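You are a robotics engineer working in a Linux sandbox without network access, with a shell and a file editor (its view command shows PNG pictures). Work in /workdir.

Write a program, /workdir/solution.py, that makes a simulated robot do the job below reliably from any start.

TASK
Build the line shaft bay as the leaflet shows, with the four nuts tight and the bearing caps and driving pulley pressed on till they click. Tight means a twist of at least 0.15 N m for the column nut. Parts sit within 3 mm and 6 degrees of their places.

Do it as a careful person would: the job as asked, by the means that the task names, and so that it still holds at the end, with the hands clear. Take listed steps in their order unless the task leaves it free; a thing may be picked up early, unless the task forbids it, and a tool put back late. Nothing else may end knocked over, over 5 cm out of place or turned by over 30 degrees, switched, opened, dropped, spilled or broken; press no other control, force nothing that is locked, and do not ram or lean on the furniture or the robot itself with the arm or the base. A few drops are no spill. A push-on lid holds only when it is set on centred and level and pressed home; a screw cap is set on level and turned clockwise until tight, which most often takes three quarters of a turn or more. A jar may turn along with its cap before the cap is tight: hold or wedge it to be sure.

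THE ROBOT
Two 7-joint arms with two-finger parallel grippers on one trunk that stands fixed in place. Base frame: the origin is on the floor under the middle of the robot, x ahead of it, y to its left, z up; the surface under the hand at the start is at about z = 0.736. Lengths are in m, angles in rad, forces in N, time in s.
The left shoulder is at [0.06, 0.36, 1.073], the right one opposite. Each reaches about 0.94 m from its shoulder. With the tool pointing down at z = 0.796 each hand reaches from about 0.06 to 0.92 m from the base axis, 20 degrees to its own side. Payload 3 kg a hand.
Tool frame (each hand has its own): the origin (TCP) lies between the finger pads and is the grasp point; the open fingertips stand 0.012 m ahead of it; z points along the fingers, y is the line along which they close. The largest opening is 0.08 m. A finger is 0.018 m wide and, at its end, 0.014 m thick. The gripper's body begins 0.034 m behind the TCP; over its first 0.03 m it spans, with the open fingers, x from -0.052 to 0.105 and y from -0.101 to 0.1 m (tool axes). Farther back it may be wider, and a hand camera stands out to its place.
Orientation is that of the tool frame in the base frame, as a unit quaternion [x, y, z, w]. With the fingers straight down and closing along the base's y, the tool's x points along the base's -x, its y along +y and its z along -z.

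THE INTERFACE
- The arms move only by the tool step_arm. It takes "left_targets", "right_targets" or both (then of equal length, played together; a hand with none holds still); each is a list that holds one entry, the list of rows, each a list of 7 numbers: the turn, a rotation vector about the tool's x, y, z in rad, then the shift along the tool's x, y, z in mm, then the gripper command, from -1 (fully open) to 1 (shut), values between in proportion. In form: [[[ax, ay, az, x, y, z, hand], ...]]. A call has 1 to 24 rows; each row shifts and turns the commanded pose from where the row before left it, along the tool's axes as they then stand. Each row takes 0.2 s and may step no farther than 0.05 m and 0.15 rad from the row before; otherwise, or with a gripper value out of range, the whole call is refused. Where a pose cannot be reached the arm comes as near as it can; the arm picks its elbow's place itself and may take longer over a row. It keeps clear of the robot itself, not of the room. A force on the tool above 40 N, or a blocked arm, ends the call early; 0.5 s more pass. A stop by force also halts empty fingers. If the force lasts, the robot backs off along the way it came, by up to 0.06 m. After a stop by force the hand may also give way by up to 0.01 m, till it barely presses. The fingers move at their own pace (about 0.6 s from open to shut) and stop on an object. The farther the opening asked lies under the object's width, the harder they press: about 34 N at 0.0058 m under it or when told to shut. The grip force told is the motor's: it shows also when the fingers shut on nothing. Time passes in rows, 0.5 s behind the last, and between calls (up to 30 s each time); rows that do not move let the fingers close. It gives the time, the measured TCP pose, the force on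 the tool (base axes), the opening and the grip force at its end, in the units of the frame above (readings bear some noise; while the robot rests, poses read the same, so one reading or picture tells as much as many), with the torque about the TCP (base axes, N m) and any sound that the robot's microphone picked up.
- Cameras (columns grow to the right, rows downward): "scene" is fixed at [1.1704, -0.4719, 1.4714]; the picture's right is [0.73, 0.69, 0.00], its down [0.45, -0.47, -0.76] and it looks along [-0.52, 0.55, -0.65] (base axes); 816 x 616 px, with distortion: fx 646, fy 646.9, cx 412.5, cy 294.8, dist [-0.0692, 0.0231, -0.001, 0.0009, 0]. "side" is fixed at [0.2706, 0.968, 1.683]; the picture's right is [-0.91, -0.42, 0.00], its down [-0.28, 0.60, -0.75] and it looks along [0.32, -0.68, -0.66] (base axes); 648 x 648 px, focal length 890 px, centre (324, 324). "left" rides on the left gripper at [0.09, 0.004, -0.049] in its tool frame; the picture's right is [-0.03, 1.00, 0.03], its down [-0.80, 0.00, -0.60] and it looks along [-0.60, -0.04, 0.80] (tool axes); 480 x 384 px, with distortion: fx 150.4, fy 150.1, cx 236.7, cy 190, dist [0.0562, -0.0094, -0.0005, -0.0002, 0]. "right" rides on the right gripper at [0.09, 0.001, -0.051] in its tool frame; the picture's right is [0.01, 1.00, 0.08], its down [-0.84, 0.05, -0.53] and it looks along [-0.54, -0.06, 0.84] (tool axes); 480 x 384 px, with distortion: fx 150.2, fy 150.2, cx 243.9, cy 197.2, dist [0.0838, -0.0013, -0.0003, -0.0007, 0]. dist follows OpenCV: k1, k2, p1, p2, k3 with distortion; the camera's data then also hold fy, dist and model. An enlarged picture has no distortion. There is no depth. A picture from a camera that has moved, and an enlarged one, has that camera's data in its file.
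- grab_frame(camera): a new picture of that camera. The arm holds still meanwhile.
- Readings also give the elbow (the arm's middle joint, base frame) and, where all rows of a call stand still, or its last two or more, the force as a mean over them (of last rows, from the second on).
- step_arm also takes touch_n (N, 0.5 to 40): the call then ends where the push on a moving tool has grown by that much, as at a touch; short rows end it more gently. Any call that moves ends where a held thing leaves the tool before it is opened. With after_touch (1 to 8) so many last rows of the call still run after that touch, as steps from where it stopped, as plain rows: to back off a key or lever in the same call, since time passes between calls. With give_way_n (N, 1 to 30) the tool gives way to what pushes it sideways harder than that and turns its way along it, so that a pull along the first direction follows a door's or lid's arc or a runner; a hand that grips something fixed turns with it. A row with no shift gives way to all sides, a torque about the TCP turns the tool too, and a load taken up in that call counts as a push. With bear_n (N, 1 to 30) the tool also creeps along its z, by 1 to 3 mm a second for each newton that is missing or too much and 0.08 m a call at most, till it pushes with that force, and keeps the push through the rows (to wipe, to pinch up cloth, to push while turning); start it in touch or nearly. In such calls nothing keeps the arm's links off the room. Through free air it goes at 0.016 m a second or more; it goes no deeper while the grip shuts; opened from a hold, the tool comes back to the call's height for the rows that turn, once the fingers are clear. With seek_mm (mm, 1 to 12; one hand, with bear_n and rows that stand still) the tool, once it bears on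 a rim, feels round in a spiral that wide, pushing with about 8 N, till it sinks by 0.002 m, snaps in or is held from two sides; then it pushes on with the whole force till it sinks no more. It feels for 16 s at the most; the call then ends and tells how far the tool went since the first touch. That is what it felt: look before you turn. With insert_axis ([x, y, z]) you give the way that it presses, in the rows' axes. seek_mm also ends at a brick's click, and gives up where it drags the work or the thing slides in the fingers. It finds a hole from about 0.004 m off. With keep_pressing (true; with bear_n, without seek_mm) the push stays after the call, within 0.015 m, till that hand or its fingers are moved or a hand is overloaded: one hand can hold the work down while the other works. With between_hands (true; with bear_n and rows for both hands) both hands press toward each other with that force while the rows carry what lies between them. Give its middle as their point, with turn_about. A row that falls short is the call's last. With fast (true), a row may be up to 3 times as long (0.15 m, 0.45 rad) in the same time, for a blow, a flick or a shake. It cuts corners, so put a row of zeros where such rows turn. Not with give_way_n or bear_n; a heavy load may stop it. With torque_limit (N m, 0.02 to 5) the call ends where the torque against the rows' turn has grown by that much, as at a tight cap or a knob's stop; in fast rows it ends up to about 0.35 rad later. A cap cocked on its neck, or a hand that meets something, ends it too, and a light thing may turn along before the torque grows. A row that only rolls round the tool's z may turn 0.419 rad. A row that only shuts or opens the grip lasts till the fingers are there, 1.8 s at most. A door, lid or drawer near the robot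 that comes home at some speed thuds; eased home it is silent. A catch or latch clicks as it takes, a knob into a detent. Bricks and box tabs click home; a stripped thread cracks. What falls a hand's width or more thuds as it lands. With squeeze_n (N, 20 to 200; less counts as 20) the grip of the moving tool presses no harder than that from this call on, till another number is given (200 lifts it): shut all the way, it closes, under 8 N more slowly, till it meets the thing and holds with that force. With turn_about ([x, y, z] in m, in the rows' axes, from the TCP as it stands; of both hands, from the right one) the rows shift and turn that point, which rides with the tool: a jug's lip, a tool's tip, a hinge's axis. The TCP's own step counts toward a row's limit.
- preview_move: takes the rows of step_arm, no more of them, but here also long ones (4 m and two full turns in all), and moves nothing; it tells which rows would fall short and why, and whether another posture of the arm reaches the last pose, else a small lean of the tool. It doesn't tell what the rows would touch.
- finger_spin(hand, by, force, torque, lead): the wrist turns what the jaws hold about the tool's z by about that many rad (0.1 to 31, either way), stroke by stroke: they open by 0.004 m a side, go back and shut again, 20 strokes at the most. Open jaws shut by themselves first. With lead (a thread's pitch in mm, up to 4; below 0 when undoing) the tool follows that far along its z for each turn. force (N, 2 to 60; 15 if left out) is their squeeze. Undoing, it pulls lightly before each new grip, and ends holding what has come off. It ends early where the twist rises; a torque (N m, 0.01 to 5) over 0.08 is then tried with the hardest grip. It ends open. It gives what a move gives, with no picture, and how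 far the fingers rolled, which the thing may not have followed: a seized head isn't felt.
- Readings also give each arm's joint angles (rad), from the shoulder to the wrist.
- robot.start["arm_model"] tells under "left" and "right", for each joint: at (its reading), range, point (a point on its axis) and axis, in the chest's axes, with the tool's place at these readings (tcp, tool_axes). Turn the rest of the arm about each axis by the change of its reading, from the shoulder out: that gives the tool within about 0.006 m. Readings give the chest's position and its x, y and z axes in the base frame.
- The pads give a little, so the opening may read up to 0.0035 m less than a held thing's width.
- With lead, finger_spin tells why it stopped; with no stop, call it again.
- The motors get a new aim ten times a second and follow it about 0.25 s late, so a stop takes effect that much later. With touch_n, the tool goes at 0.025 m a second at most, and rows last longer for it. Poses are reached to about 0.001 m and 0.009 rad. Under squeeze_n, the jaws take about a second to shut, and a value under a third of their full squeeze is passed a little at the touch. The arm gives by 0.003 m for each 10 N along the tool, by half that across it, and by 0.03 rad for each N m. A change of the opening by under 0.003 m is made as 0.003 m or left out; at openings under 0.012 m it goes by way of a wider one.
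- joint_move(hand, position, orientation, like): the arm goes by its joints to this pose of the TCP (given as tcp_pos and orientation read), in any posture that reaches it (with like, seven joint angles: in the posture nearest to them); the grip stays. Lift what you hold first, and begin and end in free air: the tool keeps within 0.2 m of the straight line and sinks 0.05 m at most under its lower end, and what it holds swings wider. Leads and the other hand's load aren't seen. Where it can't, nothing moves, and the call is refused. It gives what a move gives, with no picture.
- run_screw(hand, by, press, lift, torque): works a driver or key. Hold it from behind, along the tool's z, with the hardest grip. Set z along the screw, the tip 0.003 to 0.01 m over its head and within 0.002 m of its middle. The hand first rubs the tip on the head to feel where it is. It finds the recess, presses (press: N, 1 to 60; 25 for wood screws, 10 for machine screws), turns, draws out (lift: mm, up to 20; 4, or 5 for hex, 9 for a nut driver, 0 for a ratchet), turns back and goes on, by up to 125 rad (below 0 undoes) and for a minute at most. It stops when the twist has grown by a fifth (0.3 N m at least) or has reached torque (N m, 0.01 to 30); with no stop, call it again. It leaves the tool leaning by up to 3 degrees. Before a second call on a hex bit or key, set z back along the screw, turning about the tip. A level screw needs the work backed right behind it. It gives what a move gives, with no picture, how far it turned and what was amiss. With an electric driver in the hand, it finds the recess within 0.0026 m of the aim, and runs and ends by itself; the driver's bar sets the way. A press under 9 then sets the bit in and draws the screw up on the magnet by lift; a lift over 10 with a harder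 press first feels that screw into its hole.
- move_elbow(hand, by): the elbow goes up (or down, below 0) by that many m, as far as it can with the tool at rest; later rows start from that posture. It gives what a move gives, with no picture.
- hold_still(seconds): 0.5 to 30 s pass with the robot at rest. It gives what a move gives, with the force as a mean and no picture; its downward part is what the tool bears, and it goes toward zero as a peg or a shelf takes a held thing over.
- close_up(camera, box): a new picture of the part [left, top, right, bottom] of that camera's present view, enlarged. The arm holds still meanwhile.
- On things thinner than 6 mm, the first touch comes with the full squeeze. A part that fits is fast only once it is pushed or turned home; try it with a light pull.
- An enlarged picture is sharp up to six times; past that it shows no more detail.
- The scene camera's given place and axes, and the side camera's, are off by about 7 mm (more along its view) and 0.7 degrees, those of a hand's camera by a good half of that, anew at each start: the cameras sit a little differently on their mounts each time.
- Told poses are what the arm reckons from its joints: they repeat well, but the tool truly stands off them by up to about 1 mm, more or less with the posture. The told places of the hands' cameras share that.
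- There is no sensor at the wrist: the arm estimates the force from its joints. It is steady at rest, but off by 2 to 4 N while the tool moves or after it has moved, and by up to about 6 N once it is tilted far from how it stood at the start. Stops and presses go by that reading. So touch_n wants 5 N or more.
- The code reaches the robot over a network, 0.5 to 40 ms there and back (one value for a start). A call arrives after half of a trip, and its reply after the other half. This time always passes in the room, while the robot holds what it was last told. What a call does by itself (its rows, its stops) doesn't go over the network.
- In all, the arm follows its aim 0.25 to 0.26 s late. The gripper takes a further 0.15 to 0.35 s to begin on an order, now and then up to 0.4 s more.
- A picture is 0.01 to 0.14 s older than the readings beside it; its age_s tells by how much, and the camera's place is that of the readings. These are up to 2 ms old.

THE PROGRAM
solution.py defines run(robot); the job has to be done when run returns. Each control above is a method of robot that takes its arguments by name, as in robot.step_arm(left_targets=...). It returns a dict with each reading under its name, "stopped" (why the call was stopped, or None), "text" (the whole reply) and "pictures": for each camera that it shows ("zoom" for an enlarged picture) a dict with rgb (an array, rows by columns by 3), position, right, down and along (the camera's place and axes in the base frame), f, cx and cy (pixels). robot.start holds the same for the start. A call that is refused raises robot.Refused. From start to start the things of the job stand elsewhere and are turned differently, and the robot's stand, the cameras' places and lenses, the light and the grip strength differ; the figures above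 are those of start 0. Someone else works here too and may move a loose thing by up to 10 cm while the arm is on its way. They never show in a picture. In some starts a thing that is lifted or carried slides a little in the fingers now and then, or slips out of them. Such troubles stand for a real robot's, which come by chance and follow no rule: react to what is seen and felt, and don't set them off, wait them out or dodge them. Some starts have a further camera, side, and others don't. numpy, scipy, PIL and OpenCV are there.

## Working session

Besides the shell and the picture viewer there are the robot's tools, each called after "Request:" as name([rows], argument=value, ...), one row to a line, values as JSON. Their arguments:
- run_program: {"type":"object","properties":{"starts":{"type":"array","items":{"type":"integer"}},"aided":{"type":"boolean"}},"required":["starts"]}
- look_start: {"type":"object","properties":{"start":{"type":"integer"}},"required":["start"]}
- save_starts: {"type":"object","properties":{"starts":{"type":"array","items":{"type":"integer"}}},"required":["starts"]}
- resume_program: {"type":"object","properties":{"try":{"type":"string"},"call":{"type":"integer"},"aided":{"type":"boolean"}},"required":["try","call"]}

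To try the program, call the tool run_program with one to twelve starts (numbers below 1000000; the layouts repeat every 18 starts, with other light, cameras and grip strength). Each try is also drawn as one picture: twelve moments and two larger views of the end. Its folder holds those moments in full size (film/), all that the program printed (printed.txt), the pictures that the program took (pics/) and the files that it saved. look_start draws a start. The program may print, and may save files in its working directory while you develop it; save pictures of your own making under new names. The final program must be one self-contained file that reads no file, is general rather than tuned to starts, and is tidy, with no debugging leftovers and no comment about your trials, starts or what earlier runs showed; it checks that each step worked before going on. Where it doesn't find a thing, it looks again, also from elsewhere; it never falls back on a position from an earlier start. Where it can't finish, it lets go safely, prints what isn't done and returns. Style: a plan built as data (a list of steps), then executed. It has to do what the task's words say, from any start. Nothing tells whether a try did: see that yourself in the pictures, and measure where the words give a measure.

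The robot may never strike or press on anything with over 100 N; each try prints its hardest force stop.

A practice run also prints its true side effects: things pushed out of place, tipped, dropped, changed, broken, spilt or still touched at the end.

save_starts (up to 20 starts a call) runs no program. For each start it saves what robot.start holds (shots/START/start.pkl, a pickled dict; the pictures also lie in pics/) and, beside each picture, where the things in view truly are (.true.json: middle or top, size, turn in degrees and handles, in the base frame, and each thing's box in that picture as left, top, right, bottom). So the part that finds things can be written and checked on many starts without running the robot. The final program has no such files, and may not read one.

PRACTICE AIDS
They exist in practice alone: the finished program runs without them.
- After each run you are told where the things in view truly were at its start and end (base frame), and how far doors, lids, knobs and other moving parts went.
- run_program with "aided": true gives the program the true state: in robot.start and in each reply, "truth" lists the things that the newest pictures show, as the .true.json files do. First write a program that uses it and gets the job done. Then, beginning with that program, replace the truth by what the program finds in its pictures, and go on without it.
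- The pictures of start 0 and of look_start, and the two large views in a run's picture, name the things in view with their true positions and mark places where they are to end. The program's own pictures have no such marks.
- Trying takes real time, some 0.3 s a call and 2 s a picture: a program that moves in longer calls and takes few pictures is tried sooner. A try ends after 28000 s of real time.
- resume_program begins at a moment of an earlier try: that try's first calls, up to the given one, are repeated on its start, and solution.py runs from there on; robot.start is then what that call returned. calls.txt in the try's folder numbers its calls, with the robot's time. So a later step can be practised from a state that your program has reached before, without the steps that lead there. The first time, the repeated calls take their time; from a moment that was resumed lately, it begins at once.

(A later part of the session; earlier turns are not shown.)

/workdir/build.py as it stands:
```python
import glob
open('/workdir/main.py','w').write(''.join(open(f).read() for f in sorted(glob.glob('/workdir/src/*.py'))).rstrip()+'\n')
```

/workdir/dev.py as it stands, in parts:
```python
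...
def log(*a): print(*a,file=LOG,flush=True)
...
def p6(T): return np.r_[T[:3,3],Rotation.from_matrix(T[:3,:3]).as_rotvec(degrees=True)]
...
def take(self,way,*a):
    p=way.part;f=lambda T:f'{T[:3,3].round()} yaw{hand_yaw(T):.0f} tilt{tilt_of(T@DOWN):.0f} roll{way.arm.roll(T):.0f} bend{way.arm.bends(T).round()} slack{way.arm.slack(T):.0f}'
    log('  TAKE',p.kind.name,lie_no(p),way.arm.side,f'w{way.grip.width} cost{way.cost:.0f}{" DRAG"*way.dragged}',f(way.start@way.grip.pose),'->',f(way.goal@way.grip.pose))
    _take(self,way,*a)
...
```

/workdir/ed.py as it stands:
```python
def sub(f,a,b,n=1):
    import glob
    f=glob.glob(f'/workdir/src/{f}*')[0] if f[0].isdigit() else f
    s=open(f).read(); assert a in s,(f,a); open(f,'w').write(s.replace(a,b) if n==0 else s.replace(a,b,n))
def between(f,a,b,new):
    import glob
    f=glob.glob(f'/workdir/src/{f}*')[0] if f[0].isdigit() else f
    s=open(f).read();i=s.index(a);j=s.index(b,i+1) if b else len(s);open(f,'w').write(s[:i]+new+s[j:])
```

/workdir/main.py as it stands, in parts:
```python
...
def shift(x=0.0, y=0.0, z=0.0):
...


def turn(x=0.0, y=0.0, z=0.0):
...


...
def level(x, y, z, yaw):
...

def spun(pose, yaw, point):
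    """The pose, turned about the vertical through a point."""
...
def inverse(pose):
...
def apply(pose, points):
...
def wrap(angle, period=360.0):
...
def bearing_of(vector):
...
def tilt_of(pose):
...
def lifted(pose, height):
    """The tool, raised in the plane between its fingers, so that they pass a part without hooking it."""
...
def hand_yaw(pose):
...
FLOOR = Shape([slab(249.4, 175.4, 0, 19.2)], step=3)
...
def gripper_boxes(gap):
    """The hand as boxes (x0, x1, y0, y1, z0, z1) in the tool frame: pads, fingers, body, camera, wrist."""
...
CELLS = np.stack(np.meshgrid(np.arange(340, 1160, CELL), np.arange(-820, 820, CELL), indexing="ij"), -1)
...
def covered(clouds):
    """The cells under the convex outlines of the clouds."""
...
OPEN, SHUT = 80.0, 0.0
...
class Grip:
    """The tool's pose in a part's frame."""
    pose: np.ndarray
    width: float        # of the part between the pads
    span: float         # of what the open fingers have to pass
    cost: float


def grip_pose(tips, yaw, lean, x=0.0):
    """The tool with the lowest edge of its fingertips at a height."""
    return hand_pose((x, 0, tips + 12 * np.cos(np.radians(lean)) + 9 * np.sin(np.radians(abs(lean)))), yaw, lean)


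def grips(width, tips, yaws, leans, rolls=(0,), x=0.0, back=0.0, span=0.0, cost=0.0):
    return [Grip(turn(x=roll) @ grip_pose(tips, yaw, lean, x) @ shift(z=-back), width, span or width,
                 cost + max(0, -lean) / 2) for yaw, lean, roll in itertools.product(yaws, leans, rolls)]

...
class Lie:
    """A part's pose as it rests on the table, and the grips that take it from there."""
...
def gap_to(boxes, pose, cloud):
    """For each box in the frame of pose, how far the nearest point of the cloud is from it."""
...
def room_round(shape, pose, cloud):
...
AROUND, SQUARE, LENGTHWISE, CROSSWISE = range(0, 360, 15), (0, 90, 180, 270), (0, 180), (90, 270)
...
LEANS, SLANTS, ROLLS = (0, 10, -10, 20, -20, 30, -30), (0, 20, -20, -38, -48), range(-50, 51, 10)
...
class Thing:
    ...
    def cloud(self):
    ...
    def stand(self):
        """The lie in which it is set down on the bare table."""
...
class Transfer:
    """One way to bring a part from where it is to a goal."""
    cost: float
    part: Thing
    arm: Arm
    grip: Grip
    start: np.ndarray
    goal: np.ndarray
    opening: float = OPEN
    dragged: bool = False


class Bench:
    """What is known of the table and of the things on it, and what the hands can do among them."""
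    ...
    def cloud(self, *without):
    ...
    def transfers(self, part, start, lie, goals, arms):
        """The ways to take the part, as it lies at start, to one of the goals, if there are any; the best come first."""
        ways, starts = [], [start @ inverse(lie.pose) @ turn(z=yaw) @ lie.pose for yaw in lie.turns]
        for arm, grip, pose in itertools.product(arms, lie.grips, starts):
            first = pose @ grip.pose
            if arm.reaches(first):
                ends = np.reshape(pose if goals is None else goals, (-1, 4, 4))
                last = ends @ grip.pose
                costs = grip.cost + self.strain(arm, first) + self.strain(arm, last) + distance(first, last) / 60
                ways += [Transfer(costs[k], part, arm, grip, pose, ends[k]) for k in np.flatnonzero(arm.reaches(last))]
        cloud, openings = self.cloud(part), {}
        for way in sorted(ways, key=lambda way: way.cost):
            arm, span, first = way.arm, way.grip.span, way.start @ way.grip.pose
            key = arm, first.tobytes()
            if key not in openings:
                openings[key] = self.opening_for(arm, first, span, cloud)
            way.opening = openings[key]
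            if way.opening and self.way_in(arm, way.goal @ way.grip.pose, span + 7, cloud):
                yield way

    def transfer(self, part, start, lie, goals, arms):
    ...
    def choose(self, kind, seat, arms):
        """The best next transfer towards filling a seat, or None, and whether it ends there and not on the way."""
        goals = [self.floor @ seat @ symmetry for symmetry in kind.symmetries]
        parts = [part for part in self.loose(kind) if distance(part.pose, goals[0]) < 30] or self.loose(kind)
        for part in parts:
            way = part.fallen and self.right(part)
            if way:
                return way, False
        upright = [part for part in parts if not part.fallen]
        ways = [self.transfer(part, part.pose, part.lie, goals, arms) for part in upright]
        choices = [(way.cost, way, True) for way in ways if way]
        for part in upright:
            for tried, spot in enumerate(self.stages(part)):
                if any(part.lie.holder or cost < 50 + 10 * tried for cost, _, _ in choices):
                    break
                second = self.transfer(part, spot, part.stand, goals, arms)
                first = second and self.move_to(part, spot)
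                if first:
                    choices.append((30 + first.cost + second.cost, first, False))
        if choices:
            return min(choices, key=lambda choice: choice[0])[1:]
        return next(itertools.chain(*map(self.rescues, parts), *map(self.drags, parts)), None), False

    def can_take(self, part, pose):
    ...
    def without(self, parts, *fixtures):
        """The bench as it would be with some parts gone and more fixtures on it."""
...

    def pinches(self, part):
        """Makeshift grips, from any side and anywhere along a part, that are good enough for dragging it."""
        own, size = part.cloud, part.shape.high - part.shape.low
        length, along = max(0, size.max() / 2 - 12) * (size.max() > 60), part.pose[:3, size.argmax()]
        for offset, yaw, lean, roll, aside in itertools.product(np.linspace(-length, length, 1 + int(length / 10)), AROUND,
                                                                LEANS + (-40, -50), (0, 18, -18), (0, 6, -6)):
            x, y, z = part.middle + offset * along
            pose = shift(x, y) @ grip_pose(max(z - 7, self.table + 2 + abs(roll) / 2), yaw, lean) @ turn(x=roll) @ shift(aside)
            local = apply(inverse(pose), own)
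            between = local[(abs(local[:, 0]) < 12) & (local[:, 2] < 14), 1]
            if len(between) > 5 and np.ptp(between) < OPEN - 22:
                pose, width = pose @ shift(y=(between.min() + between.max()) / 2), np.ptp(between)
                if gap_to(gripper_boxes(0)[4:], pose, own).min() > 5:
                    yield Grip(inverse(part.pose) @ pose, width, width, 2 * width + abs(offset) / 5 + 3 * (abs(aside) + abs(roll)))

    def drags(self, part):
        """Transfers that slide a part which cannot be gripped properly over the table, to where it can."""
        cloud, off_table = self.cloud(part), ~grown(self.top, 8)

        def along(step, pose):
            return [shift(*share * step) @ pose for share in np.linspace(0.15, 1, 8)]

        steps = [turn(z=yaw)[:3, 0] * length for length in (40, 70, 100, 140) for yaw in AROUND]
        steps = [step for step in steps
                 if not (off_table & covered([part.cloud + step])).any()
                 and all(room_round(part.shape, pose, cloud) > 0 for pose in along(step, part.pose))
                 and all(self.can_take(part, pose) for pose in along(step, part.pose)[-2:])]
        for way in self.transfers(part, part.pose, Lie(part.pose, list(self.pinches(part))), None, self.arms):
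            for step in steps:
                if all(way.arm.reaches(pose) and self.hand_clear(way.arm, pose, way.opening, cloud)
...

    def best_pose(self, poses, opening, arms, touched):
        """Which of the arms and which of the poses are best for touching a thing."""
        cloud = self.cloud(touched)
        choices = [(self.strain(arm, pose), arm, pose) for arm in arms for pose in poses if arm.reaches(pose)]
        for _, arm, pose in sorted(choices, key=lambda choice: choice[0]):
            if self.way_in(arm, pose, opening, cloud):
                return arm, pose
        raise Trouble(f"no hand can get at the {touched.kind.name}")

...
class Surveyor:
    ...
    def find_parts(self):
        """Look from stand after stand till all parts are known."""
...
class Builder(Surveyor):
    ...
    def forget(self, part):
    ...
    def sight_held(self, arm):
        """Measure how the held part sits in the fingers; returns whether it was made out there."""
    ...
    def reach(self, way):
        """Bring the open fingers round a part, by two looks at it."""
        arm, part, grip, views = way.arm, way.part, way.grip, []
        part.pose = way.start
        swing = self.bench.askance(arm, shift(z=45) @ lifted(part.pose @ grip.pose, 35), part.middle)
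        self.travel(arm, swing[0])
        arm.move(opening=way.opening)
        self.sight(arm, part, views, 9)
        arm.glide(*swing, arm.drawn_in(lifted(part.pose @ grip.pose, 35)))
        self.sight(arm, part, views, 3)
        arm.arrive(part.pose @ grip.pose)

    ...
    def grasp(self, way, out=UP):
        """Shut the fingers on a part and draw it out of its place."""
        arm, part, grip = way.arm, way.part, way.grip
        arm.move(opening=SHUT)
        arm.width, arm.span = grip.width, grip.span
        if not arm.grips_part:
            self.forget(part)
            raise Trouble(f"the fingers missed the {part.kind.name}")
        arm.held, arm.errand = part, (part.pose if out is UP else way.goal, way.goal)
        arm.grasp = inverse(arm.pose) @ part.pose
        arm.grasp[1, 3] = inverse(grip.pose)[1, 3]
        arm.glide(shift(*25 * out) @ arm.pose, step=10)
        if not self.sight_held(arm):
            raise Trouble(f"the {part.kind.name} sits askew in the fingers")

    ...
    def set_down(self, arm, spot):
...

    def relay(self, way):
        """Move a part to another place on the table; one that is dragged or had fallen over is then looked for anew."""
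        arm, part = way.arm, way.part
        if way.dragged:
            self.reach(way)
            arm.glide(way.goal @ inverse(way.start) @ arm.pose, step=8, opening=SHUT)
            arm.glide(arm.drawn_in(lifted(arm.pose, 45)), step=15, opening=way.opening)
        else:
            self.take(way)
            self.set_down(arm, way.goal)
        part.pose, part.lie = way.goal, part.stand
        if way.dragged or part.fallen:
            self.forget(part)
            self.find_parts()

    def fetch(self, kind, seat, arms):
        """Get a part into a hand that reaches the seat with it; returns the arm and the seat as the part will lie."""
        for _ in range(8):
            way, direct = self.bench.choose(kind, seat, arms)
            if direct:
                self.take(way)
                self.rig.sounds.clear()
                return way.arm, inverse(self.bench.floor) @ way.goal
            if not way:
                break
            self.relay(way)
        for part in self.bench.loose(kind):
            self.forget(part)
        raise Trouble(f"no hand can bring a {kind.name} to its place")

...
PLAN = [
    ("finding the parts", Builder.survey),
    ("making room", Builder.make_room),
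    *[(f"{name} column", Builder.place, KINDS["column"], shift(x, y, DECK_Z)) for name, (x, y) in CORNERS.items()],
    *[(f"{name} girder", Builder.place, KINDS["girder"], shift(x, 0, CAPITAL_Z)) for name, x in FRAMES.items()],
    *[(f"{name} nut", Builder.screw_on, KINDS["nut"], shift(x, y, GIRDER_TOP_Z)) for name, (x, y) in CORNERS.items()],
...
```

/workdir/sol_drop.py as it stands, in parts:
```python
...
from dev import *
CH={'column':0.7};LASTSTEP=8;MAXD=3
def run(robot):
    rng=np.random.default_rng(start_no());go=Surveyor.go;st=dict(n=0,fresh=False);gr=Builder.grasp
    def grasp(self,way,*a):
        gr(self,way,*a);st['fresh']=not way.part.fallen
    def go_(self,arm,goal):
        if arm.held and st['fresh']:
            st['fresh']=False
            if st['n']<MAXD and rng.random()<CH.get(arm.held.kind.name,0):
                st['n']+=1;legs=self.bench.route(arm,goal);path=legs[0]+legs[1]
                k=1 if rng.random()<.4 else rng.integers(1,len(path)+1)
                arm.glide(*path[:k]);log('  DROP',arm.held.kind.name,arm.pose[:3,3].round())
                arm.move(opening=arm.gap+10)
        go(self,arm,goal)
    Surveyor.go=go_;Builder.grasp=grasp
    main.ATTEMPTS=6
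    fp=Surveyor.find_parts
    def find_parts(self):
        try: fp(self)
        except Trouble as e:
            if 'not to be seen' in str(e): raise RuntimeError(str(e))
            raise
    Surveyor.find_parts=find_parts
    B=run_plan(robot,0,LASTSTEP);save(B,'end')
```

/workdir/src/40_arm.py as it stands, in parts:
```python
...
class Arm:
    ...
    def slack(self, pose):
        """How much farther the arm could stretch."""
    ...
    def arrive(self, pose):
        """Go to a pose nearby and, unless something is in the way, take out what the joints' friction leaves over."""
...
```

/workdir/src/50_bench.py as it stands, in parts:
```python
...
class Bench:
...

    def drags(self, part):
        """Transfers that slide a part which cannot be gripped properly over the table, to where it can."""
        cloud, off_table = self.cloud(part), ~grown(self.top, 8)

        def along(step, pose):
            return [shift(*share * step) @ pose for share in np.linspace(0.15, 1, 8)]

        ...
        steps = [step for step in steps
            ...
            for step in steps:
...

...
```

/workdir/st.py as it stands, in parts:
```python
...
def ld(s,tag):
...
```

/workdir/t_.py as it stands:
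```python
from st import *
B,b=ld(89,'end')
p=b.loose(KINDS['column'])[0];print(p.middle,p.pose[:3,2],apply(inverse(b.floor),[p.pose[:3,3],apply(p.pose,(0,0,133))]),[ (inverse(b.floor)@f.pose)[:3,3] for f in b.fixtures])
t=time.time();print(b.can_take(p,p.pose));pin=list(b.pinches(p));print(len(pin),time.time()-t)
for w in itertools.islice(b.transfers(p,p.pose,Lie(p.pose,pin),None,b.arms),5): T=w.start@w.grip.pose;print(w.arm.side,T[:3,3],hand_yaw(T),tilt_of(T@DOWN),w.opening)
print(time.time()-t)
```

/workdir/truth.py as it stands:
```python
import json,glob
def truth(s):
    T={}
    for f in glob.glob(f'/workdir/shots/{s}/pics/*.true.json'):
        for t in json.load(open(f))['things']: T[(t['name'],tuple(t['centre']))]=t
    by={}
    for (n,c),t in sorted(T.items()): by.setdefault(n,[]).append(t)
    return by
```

```bash
cd /workdir && sed -i "s/ld(89,'end')/ld(89,5)/" t_.py && python3 t_.py; cat t22.py
```

```text
[824.3 -44.7 750.6] [ 0.2 -1.  -0. ] [[-189.1   95.7   14.5]
 [ -58.   117.7   11.2]] [array([ 29.4, 215.7,   0. ]), array([ 197.3, -112.4,   29.7]), array([256.6, -19.3,  32.5])]
False
6524 2.641038656234741
left [815.7 -12.6 762.1] -83.65879120914755 26.657965008004005 31.015400934557306
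left [815.9 -12.4 761.1] -86.77069779077206 20.510526796073478 25.475659611361834
left [815.8 -18.2 764.2] -83.65879120914755 26.657965008004005 38.6818136879092
left [816.3 -18.3 762.3] -86.77069779077206 20.510526796073478 32.040681971529466
left [815.2 -17.4 764.5] -98.65879120914752 26.65796500800399 42.16131098499068
5.077385663986206
"""Monte Carlo: the next part is shifted / dropped near its path; can the planner finish that step?"""
from st import *
import os,collections
seed=int(sys.argv[1]);rng=np.random.default_rng(seed);T=time.time();stat=collections.Counter()
POW,SIG=(1,20) if "t23" in sys.argv[0] else (2,35)
STARTS=[18,39,23,10,11,30,32,34,17,1,4,6,7,8,9,15]
def case(s,k,mode,sd):
    rng=np.random.default_rng(sd)
    B,b=ld(s,k);name,_,K,seat=PLAN[k];arms=b.arms[K.name=='pulley':]
    seat=shift(25*(K.name=='pulley'),0,6*(K.name=='nut'))@seat
    p=b.choose(K,seat,arms)[0].part;cloud=b.cloud(p)
    if mode=='move' and p.lie.holder: return None
    for _ in range(200):
        if mode=='move':
            a=rng.uniform(0,6.3);r=rng.uniform(30,100);lie=p.lie;pose=shift(r*np.cos(a),r*np.sin(a))@p.pose
        else:
            lies=[l for l in K.lies if not l.holder];lie=lies[rng.integers(len(lies))]
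            q=p.pose[:2,3]+(apply(b.floor,seat[:3,3])[:2]-p.pose[:2,3])*rng.uniform(0,.7)**POW+rng.normal(0,SIG,2)
            pose=level(*q,b.table,rng.uniform(0,360))@lie.pose
        if room_round(K.shape,pose,cloud)>1 and room_round(FLOOR,b.floor,[np.r_[apply(pose,K.shape.middle)[:2],b.table+5]])>0 and (grown(b.top,8)|~covered([apply(pose,K.shape.corners)])).all(): break
    else: return None
    p.pose,p.lie=pose,lie
    return b,p,K,seat,arms
def solve(b,p,K,seat,arms):
    b.parts=[q for q in b.parts];out=''
    others=[q for q in b.loose(K) if q is not p]
    for q in others: b.parts.remove(q)
    for _ in range(8):
        w,d=b.choose(K,seat,arms)
        if not w: return out+'X'
        if d: return out+'.'
        q=w.part;q.pose=w.goal;out+='d' if w.dragged else 'm' if q is p else 'o'
        if q.fallen and abs(w.goal[2,2]-q.lie.pose[2,2])>.2:
            i=q.kind.lies.index(q.lie);n=1 if (K.name=='nut' and i==2) else 0
            yaw=bearing_of(w.goal[:3,1])-90
            q.lie=q.kind.lies[n];q.pose=level(*w.goal[:2,3],b.table,yaw)@q.lie.pose;out=out[:-1]+'t'
    return out+'X'
if __name__=='__main__':
  while time.time()-T<float(sys.argv[2]):
    s=rng.choice(STARTS);k=rng.integers(2,18);mode=rng.choice(['move','drop']);sd=rng.integers(1000)
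    if not os.path.exists(f'states/{s}_{k}.pkl'): continue
    c=case(s,k,mode,sd)
    if not c: continue
    b,p,K=c[:3];li=K.lies.index(p.lie);loc=apply(inverse(b.floor),p.middle)[:2].round();t=time.time();yaw=bearing_of((inverse(b.floor)@p.pose@inverse(p.lie.pose))[:3,0])
    r=solve(*c);stat[str(mode),'d'*('d' in r)+r[-1]]+=1
    if r[-1]=='X' or len(r)>4 or time.time()-t>40: print(s,k,mode,sd,K.name,li,loc,round(yaw),r,round(time.time()-t),flush=True)
  print(stat)
```

View /workdir/runs/044_start89/film/11_1030s.png

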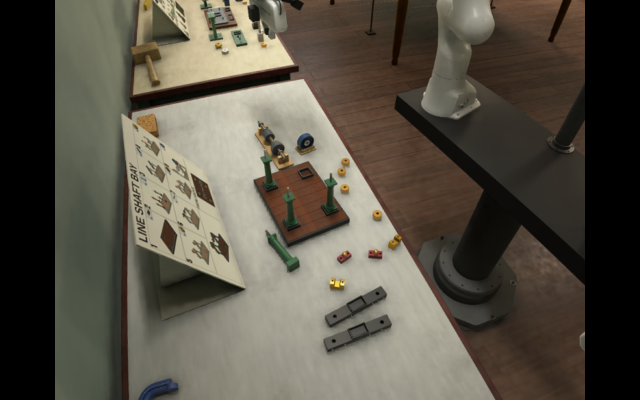

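```bash
cd /workdir && cat > t37.py <<'E'
"""Monte Carlo: a column topples near its path; can the planner seat all four? usage: t37 first last"""
from st import *
import os,collections
ST=[s for s in range(61,86) if os.path.exists(f'states/{s}_5.pkl')]
def case(sd):
    rng=np.random.default_rng(sd);s=rng.choice(ST);k=rng.integers(2,6)
    B,b=ld(s,k);_,_,K,seat=PLAN[k];w=b.choose(K,seat,b.arms)[0];p=w.part;cloud=b.cloud(p);lie=K.lies[1]
    for _ in range(200):
        q=p.pose[:2,3]+(w.goal[:2,3]-p.pose[:2,3])*rng.uniform(0,.7)**3+rng.normal(0,20,2)
        pose=level(*q,b.table,rng.uniform(0,360))@shift(-rng.uniform(30,80))@lie.pose
        if room_round(K.shape,pose,cloud)>1 and room_round(FLOOR,b.floor,[np.r_[apply(pose,K.shape.middle)[:2],b.table+5]])>0 and covered([CELLS[b.top]])[tuple(((apply(pose,K.shape.middle)[:2]-CELLS[0,0])//4).astype(int))]: break
    p.pose,p.lie=pose,lie
    return b,p,k,s
def solve(b,p,k):
    out=''
    for k in range(k,6):
        _,_,K,seat=PLAN[k]
        for _ in range(8):
            w,d=b.choose(K,seat,b.arms)
            if not w: return out+'X'
            q=w.part;q.pose=w.goal
            if d: q.seat=seat;out+='.';break
            out+='d' if w.dragged else 'm' if q is p else 'o'
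            if q.fallen and abs(w.goal[2,2]-q.lie.pose[2,2])>.2: return out[:-1]+'t'
        else: return out+'X'
    return out
if __name__=='__main__':
    stat=collections.Counter()
    for sd in eval(sys.argv[1]):
        b,p,k,s=case(sd);m=p.middle;t=time.time();r=solve(b,p,k);stat[r]+=1
        if r[-1]=='X':
            w=b.transfer(p,p.pose,Lie(p.pose,list(b.pinches(p))),None,b.arms)
            print(sd,s,k,m[:2].round(),apply(inverse(b.floor),m)[:2].round(),round(bearing_of(p.pose[:3,2])),r,w and f'pinch{w.grip.width:.0f}',round(time.time()-t),flush=True)
    print(dict(stat))
E
export OMP_NUM_THREADS=1 OPENBLAS_NUM_THREADS=1; (timeout 560 python3 t37.py "range(0,60)" > v/m1.txt & timeout 560 python3 t37.py "range(60,120)" > v/m2.txt; wait); cat v/m1.txt v/m2.txt
```

```text
1 72 4 [ 875. -131.] [170. 145.] -71 .X pinch39 18
4 79 5 [968.  89.] [-417.   73.] 39 X None 10
7 84 4 [939. -76.] [203. 153.] -12 .X None 16
9 71 5 [881.  62.] [-230.  162.] 78 X pinch7 11
10 80 5 [909. -29.] [179. 109.] 5 X None 10
17 79 5 [889. -26.] [-281.   47.] -103 X pinch38 9
27 61 4 [810. -54.] [-224.  -14.] 97 .X pinch32 17
31 74 5 [954. -84.] [263.  88.] 64 X None 7
37 64 4 [873.  25.] [-122.  136.] -69 .X pinch34 11
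40 74 4 [926. -25.] [199.  79.] -43 .X None 11
41 76 5 [ 972. -194.] [245. 131.] 44 X pinch35 8
45 84 4 [925. -29.] [158. 136.] 4 .X None 11
46 73 5 [872. 137.] [-279.  -14.] 89 X pinch6 10
50 80 5 [ 865. -110.] [253.  54.] -95 X None 9
55 85 5 [915.  18.] [-116.  189.] -69 X None 9
57 62 4 [ 889. -142.] [288.  71.] -59 .X pinch9 11
59 80 4 [ 887. -132.] [278.  72.] -54 .X pinch9 11
{'t': 8, '.X': 8, '..mt': 4, 'mt': 19, 'X': 9, 'dt': 1, 'dmt': 2, '.dmt': 3, '..dmt': 1, '...dmt': 1, '.mt': 2, '.t': 1, '..dt': 1}
66 84 5 [882. -86.] [218.  97.] 126 X None 10
69 62 4 [ 995. -138.] [300. 177.] -8 .X None 11
72 84 5 [ 956. -104.] [230. 172.] 78 X None 13
76 74 5 [970. -89.] [272. 101.] -54 X None 11
77 62 5 [ 951. -110.] [266. 138.] -65 X None 9
80 83 4 [864.  84.] [-133.  165.] 45 .X pinch17 12
82 79 5 [867.  20.] [-314.    8.] -128 X pinch8 11
89 82 4 [909.  70.] [-165.  173.] 14 .X pinch33 12
93 84 5 [965. -64.] [190. 177.] 59 X None 8
98 69 5 [820.  52.] [-201.   40.] -149 X pinch13 18
99 84 4 [913. -28.] [157. 123.] 40 .X None 10
100 80 5 [914.  -2.] [153. 119.] -2 X None 8
101 68 5 [961.  83.] [-229.  185.] -74 X None 8
106 74 5 [ 956. -132.] [309.  75.] -63 X None 8
108 61 5 [920. -14.] [-305.   69.] -94 X None 8
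109 74 4 [885. -46.] [206.  34.] -85 .X None 11
{'t': 13, 'mt': 19, '.mt': 5, 'X': 11, '.X': 5, '..dt': 1, '.dmt': 3, '..dmt': 1, '.omt': 1, 'dt': 1}
```

```bash
cd /workdir && cat v/m1.txt v/m2.txt | grep -v '{' > v/colhard.txt; cat > t_.py <<'E'
from t37 import *
for l in open('v/colhard.txt').read().splitlines()[int(sys.argv[1])::2]:
    if 'None' not in l: continue
    b,p,k,s=case(int(l.split()[0]));L=Lie(p.pose,list(b.pinches(p)))
    f=lambda b:int(b.transfer(p,p.pose,L,None,b.arms) is not None)
    d=min(np.linalg.norm((p.cloud-a.shoulder)[:,:2],axis=1).min() for a in b.arms)
    b1=b.without([q for q in b.parts if q is not p and q.seat is not None]);b2=b.without([q for q in b.parts if q is not p and not q.lie.holder])
    b3=b.without([q for q in b.parts if q is not p]);b3.fixtures=[x for x in b3.fixtures if x.shape is LEAFLET];b4=b3.without([]);b4.fixtures=[]
    print(l.split()[0],round(d),'now',f(b),'noseated',f(b1),'noloose',f(b2),'nocradle',f(b3),'noleaf',f(b4),flush=True)
E
export OMP_NUM_THREADS=1 OPENBLAS_NUM_THREADS=1; (timeout 560 python3 t_.py 0 > v/m1.txt & timeout 560 python3 t_.py 1 > v/m2.txt; wait); cat v/m1.txt v/m2.txt
```

```text
7 859 now 0 noseated 0 noloose 0 nocradle 1 noleaf 1
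10 842 now 0 noseated 0 noloose 0 nocradle 1 noleaf 1
55 866 now 0 noseated 0 noloose 0 nocradle 0 noleaf 0
69 894 now 0 noseated 0 noloose 0 nocradle 0 noleaf 0
76 916 now 0 noseated 0 noloose 0 nocradle 0 noleaf 0
100 859 now 0 noseated 0 noloose 0 nocradle 1 noleaf 1
106 898 now 0 noseated 0 noloose 0 nocradle 0 noleaf 0
109 862 now 0 noseated 0 noloose 0 nocradle 1 noleaf 1
4 899 now 0 noseated 0 noloose 0 nocradle 0 noleaf 0
31 880 now 0 noseated 0 noloose 0 nocradle 0 noleaf 0
40 880 now 0 noseated 0 noloose 0 nocradle 0 noleaf 0
45 858 now 0 noseated 0 noloose 0 nocradle 1 noleaf 1
50 818 now 0 noseated 0 noloose 0 nocradle 1 noleaf 1
66 845 now 0 noseated 0 noloose 0 nocradle 1 noleaf 1
72 889 now 0 noseated 0 noloose 0 nocradle 0 noleaf 0
77 904 now 0 noseated 0 noloose 0 nocradle 0 noleaf 0
93 892 now 0 noseated 0 noloose 0 nocradle 0 noleaf 0
99 847 now 0 noseated 0 noloose 0 nocradle 1 noleaf 1
101 895 now 0 noseated 0 noloose 0 nocradle 0 noleaf 0
108 898 now 0 noseated 0 noloose 0 nocradle 0 noleaf 0
```

```bash
cd /workdir && cp -r src old/src_044 && cat > e_.py <<'E'
from ed import *
sub('50','''    span: float         # of what the open fingers have to pass
    cost: float
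''','''    span: float         # of what the open fingers have to pass
    cost: float
    aslant: np.ndarray = None   # of a makeshift grip: the pose before the part has squared up between the pads

    @property
    def makeshift(self):
        return self.aslant is not None

    @property
    def entry(self):
        return self.aslant if self.makeshift else self.pose
''')
sub('50','''    opening: float = OPEN
    dragged: bool = False
''','''    opening: float = OPEN
''')
sub('50','first = pose @ grip.pose\n','first = pose @ grip.entry\n')
sub('50','way.grip.span, way.start @ way.grip.pose','way.grip.span, way.start @ way.grip.entry')
sub('50','*map(self.drags, parts)','*map(self.makeshifts, parts)')
between('50','    def pinches(self, part):','    def best_pose(','''    def pinches(self, part):
        """Makeshift grips, anywhere along a part and aslant to it."""
        def centred(pose):
            local = apply(inverse(pose), own)
            between = local[(abs(local[:, 0]) < 12) & (local[:, 2] < 14), 1]
            if len(between) > 5 and np.ptp(between) < OPEN - 22:
                pose = pose @ shift(y=(between.min() + between.max()) / 2)
                if gap_to(gripper_boxes(0)[4:], pose, own).min() > 5:
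                    yield inverse(part.pose) @ pose, np.ptp(between)

        own, size = part.cloud, part.shape.high - part.shape.low
        length, along = max(0, size.max() / 2 - 12) * (size.max() > 60), part.pose[:3, size.argmax()]
        heading = bearing_of((part.pose @ inverse(part.lie.pose))[:3, 0])
        for offset, yaw, lean, aside in itertools.product(np.linspace(-length, length, 1 + int(length / 10)), SQUARE,
                                                          LEANS + (-40, -50), (0, 6, -6)):
            x, y, z = part.middle + offset * along
            square = shift(x, y) @ turn(z=heading + yaw) @ grip_pose(max(z - 7, self.table + 2), 0, lean, aside)
            for (pose, width), slant, roll in itertools.product(centred(square), range(-42, 43, 14), (0, 18, -18)):
                rise = max(0, self.table + 2 + abs(roll) / 2 - max(z - 7, self.table + 2))
                for entry, span in centred(shift(z=rise) @ spun(square, slant, square[:3, 3]) @ turn(x=roll)):
                    yield Grip(pose, width, max(width, span), abs(offset) / 5 + abs(slant) + 3 * abs(aside) + 2 * abs(roll), entry)

    def makeshifts(self, part):
        """Transfers that bring a part which cannot be gripped properly to where it can."""
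        spots = [spot for spot in self.spots(part, part.stand.pose, range(0, 360, 30), 8, 60) if self.can_take(part, spot)]
        for way in self.transfers(part, part.pose, Lie(part.pose, list(self.pinches(part))), None, self.arms):
            yield from self.transfers(part, part.pose, Lie(part.pose, [way.grip]), spots, [way.arm])

''')
sub('70','lifted(part.pose @ grip.pose, 35)','lifted(part.pose @ grip.entry, 35)',0)
sub('70','arm.arrive(part.pose @ grip.pose)','arm.arrive(part.pose @ grip.entry)')
sub('70','''        arm.width, arm.span = grip.width, grip.span
''','''        arm.width, arm.span = grip.width, grip.span
        if grip.makeshift:
            arm.width, part.pose = max(arm.gap + 1, 6), arm.pose @ inverse(grip.pose)
''')
sub('70','if not self.sight_held(arm):','if not self.sight_held(arm) and not grip.makeshift:')
between('70','    def relay(self, way):','    def fetch(','''    def relay(self, way):
        """Move a part to another place on the table; it is looked for anew there if it may have settled otherwise."""
        part = way.part
        self.take(way)
        self.set_down(way.arm, way.goal)
        part.lie = part.stand
        if way.grip.makeshift or part.fallen:
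            self.forget(part)
            self.find_parts()

''')
sub('dev.py','{" DRAG"*way.dragged}','{" PINCH"*way.grip.makeshift}')
sub('dev.py','f(way.start@way.grip.pose)','f(way.start@way.grip.entry)')
sub('dev.py','w{way.grip.width}','w{way.grip.width:.0f}')
for f in ('t22.py','t37.py'): sub(f,'w.dragged','w.grip.makeshift')
E
python3 e_.py && python3 build.py; grep -l dragged *.py; export OMP_NUM_THREADS=1 OPENBLAS_NUM_THREADS=1; A=$(awk 'NR%2==1{printf $1","}' v/colhard.txt); Bb=$(awk 'NR%2==0{printf $1","}' v/colhard.txt); (timeout 560 python3 t37.py "[$A]" > v/m1.txt & timeout 560 python3 t37.py "[$Bb]" > v/m2.txt; wait); cat v/m1.txt v/m2.txt | grep -v None
```

```text
e_.py
t31.py
t32.py
{'.X': 9, 'X': 8}
{'X': 11, '.X': 4, 'dt': 1}
```

```bash
cd /workdir && cat > t_.py <<'E'
from t37 import *
src=open('old/src_044/50_bench.py').read();i=src.index('    def pinches');j=src.index('    def drags');import textwrap;exec(textwrap.dedent(src[i:j]))
for l in open('v/colhard.txt').read().splitlines():
    if 'None' in l: continue
    b,p,k,s=case(int(l.split()[0]));out=[]
    for L in (list(pinches(b,p)),list(b.pinches(p))):
        w=b.transfer(p,p.pose,Lie(p.pose,L),None,b.arms)
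        if w: T=p.pose@w.grip.entry;out.append(f'{len(L)} {w.arm.side[0]} at{w.grip.entry[:3,3]} slant{wrap(hand_yaw(T)-bearing_of(p.pose[:3,2])):.0f} tilt{tilt_of(T@DOWN):.0f} roll{np.degrees(T[2,1]):.0f} w{w.grip.span:.0f} sl{w.arm.slack(T):.0f}')
    print(l.split()[0],*out,sep=' | ',flush=True)
E
python3 t_.py
```

```text
1 | 6518 r at[  7.7  -5.  114.1] slant-124 tilt30 roll0 w39 sl12
9 | 6556 l at[ 22.1   3.2 103.4] slant88 tilt52 roll11 w7 sl21
17 | 6565 r at[ 19.4  -5.3 119.7] slant-111 tilt43 roll-14 w38 sl9
27 | 6501 r at[ 7.3  0.9 98.8] slant-37 tilt20 roll0 w32 sl25
37 | 6506 l at[10.5  4.8 16.4] slant-18 tilt21 roll17 w34 sl17
41 | 6553 r at[ 8.   0.5 11.5] slant151 tilt40 roll-0 w35 sl8
46 | 6541 l at[ 11.8  -3.6 121.5] slant177 tilt21 roll17 w6 sl19
57 | 6558 r at[ 15.8   2.8 129.9] slant-142 tilt35 roll-15 w9 sl11
59 | 6504 r at[ 16.5   2.9 131.8] slant-129 tilt43 roll-14 w9 sl12
80
82 | 6510 r at[  7.4   0.  121.4] slant173 tilt20 roll0 w8 sl8 | 4995 r at[  7.5  -0.1 127.4] slant-180 tilt20 roll0 w5 sl10
89 | 6540 l at[12.8 -3.7 16.8] slant-171 tilt27 roll17 w33 sl18
98 | 6555 l at[  5.1  -2.2 127.1] slant29 tilt0 roll0 w13 sl12
```

```bash
cd /workdir && cat > e_.py <<'E'
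from ed import *
sub('50','np.reshape(pose if goals is None else goals','np.reshape(first @ inverse(grip.pose) if goals is None else goals')
E
python3 e_.py && python3 build.py; cat > t37.sh <<'E'
export OMP_NUM_THREADS=1 OPENBLAS_NUM_THREADS=1; A=$(awk 'NR%2==1{printf $1","}' v/colhard.txt); Bb=$(awk 'NR%2==0{printf $1","}' v/colhard.txt); (timeout 560 python3 t37.py "[$A]" > v/m1.txt & timeout 560 python3 t37.py "[$Bb]" > v/m2.txt; wait); cat v/m1.txt v/m2.txt | grep -v None;  cat v/m1.txt v/m2.txt | grep None | awk '{printf $1" "}'
E
sh t37.sh
```

```text
{'.dt': 4, '.X': 4, 'X': 4, '.dmt': 1, 'dmt': 2, 'dt': 2}
{'X': 11, '.X': 3, '.dt': 1, 'dmt': 1}
7 10 69 76 89 100 106 109 4 9 17 31 40 45 50 66 72 77 93 99 101 108 
```

```bash
cd /workdir && cp main.py /tmp/main_keep.py && python3 - <<'E'
s=open('main.py').read()
s=s.replace('range(-42, 43, 14), (0, 18, -18)','range(-56, 57, 14), (0, 15, -15, 30, -30)').replace('max(z - 7,','max(z - 4,').replace('size.max() / 2 - 12','size.max() / 2 - 7')
open('main.py','w').write(s)
E
sh t37.sh; cp /tmp/main_keep.py main.py
```

```text
{'.dt': 6, '.X': 3, 'dmt': 5, 'X': 3}
{'X': 9, 'dt': 2, '.X': 3, '.dt': 1, 'dmt': 1}
7 69 76 100 106 109 4 17 31 40 45 50 72 77 93 99 101 108 
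```

```bash
cd /workdir && cat > e_.py <<'E'
from ed import *
between('50','            x, y, z = part.middle + offset * along','    def makeshifts(','''            x, y, z = part.middle + offset * along
            tips = max(z - 5, self.table + 2)
            square = level(x, y, 0, heading + yaw) @ grip_pose(tips, 0, lean, aside)
            for (pose, width), slant, roll in itertools.product(centred(square), range(-56, 57, 14), range(-30, 31, 15)):
                rise = max(0, self.table + 2 + abs(roll) / 2 - tips)
                cost = abs(offset) / 5 + abs(slant) + 3 * abs(aside) + 2 * abs(roll)
                for entry, span in centred(shift(z=rise) @ spun(square, slant, square[:3, 3]) @ turn(x=roll)):
                    yield Grip(pose, width, max(width, span), cost, entry)

''')
sub('50','size.max() / 2 - 12','size.max() / 2 - 8')
sub('sol_drop.py','    main.ATTEMPTS=6\n','''    main.ATTEMPTS=9
    rt=Bench.right;pn=Bench.pinches
    def right(self,part):
        if st.pop('force',0):
            P=[g for g in pn(self,part) if rng.random()<.02];Bench.pinches=lambda s,p:P
            try: w=next(self.makeshifts(part),None)
            finally: Bench.pinches=pn
            if w: log('   forced',p6(inverse(w.grip.pose)@w.grip.entry),w.grip.pose[:3,3]);return w
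        return rt(self,part)
    Bench.right=right
''')
sub('sol_drop.py',"st['n']+=1;","st['n']+=1;st['force']=FORCE;")
sub('sol_drop.py',"CH={'column':0.7};LASTSTEP=8;MAXD=3","CH={'column':0.45};LASTSTEP=6;MAXD=2;FORCE=1")
E
python3 e_.py && python3 build.py; cp sol_drop.py solution.py; sh t37.sh
```

```text
{'.dt': 6, '.X': 3, 'dmt': 4, 'dt': 1, 'X': 3}
{'X': 9, 'dt': 2, '.X': 3, '.dt': 1, 'dmt': 1}
7 69 76 100 106 109 4 17 31 40 45 50 72 77 93 99 101 108 
```

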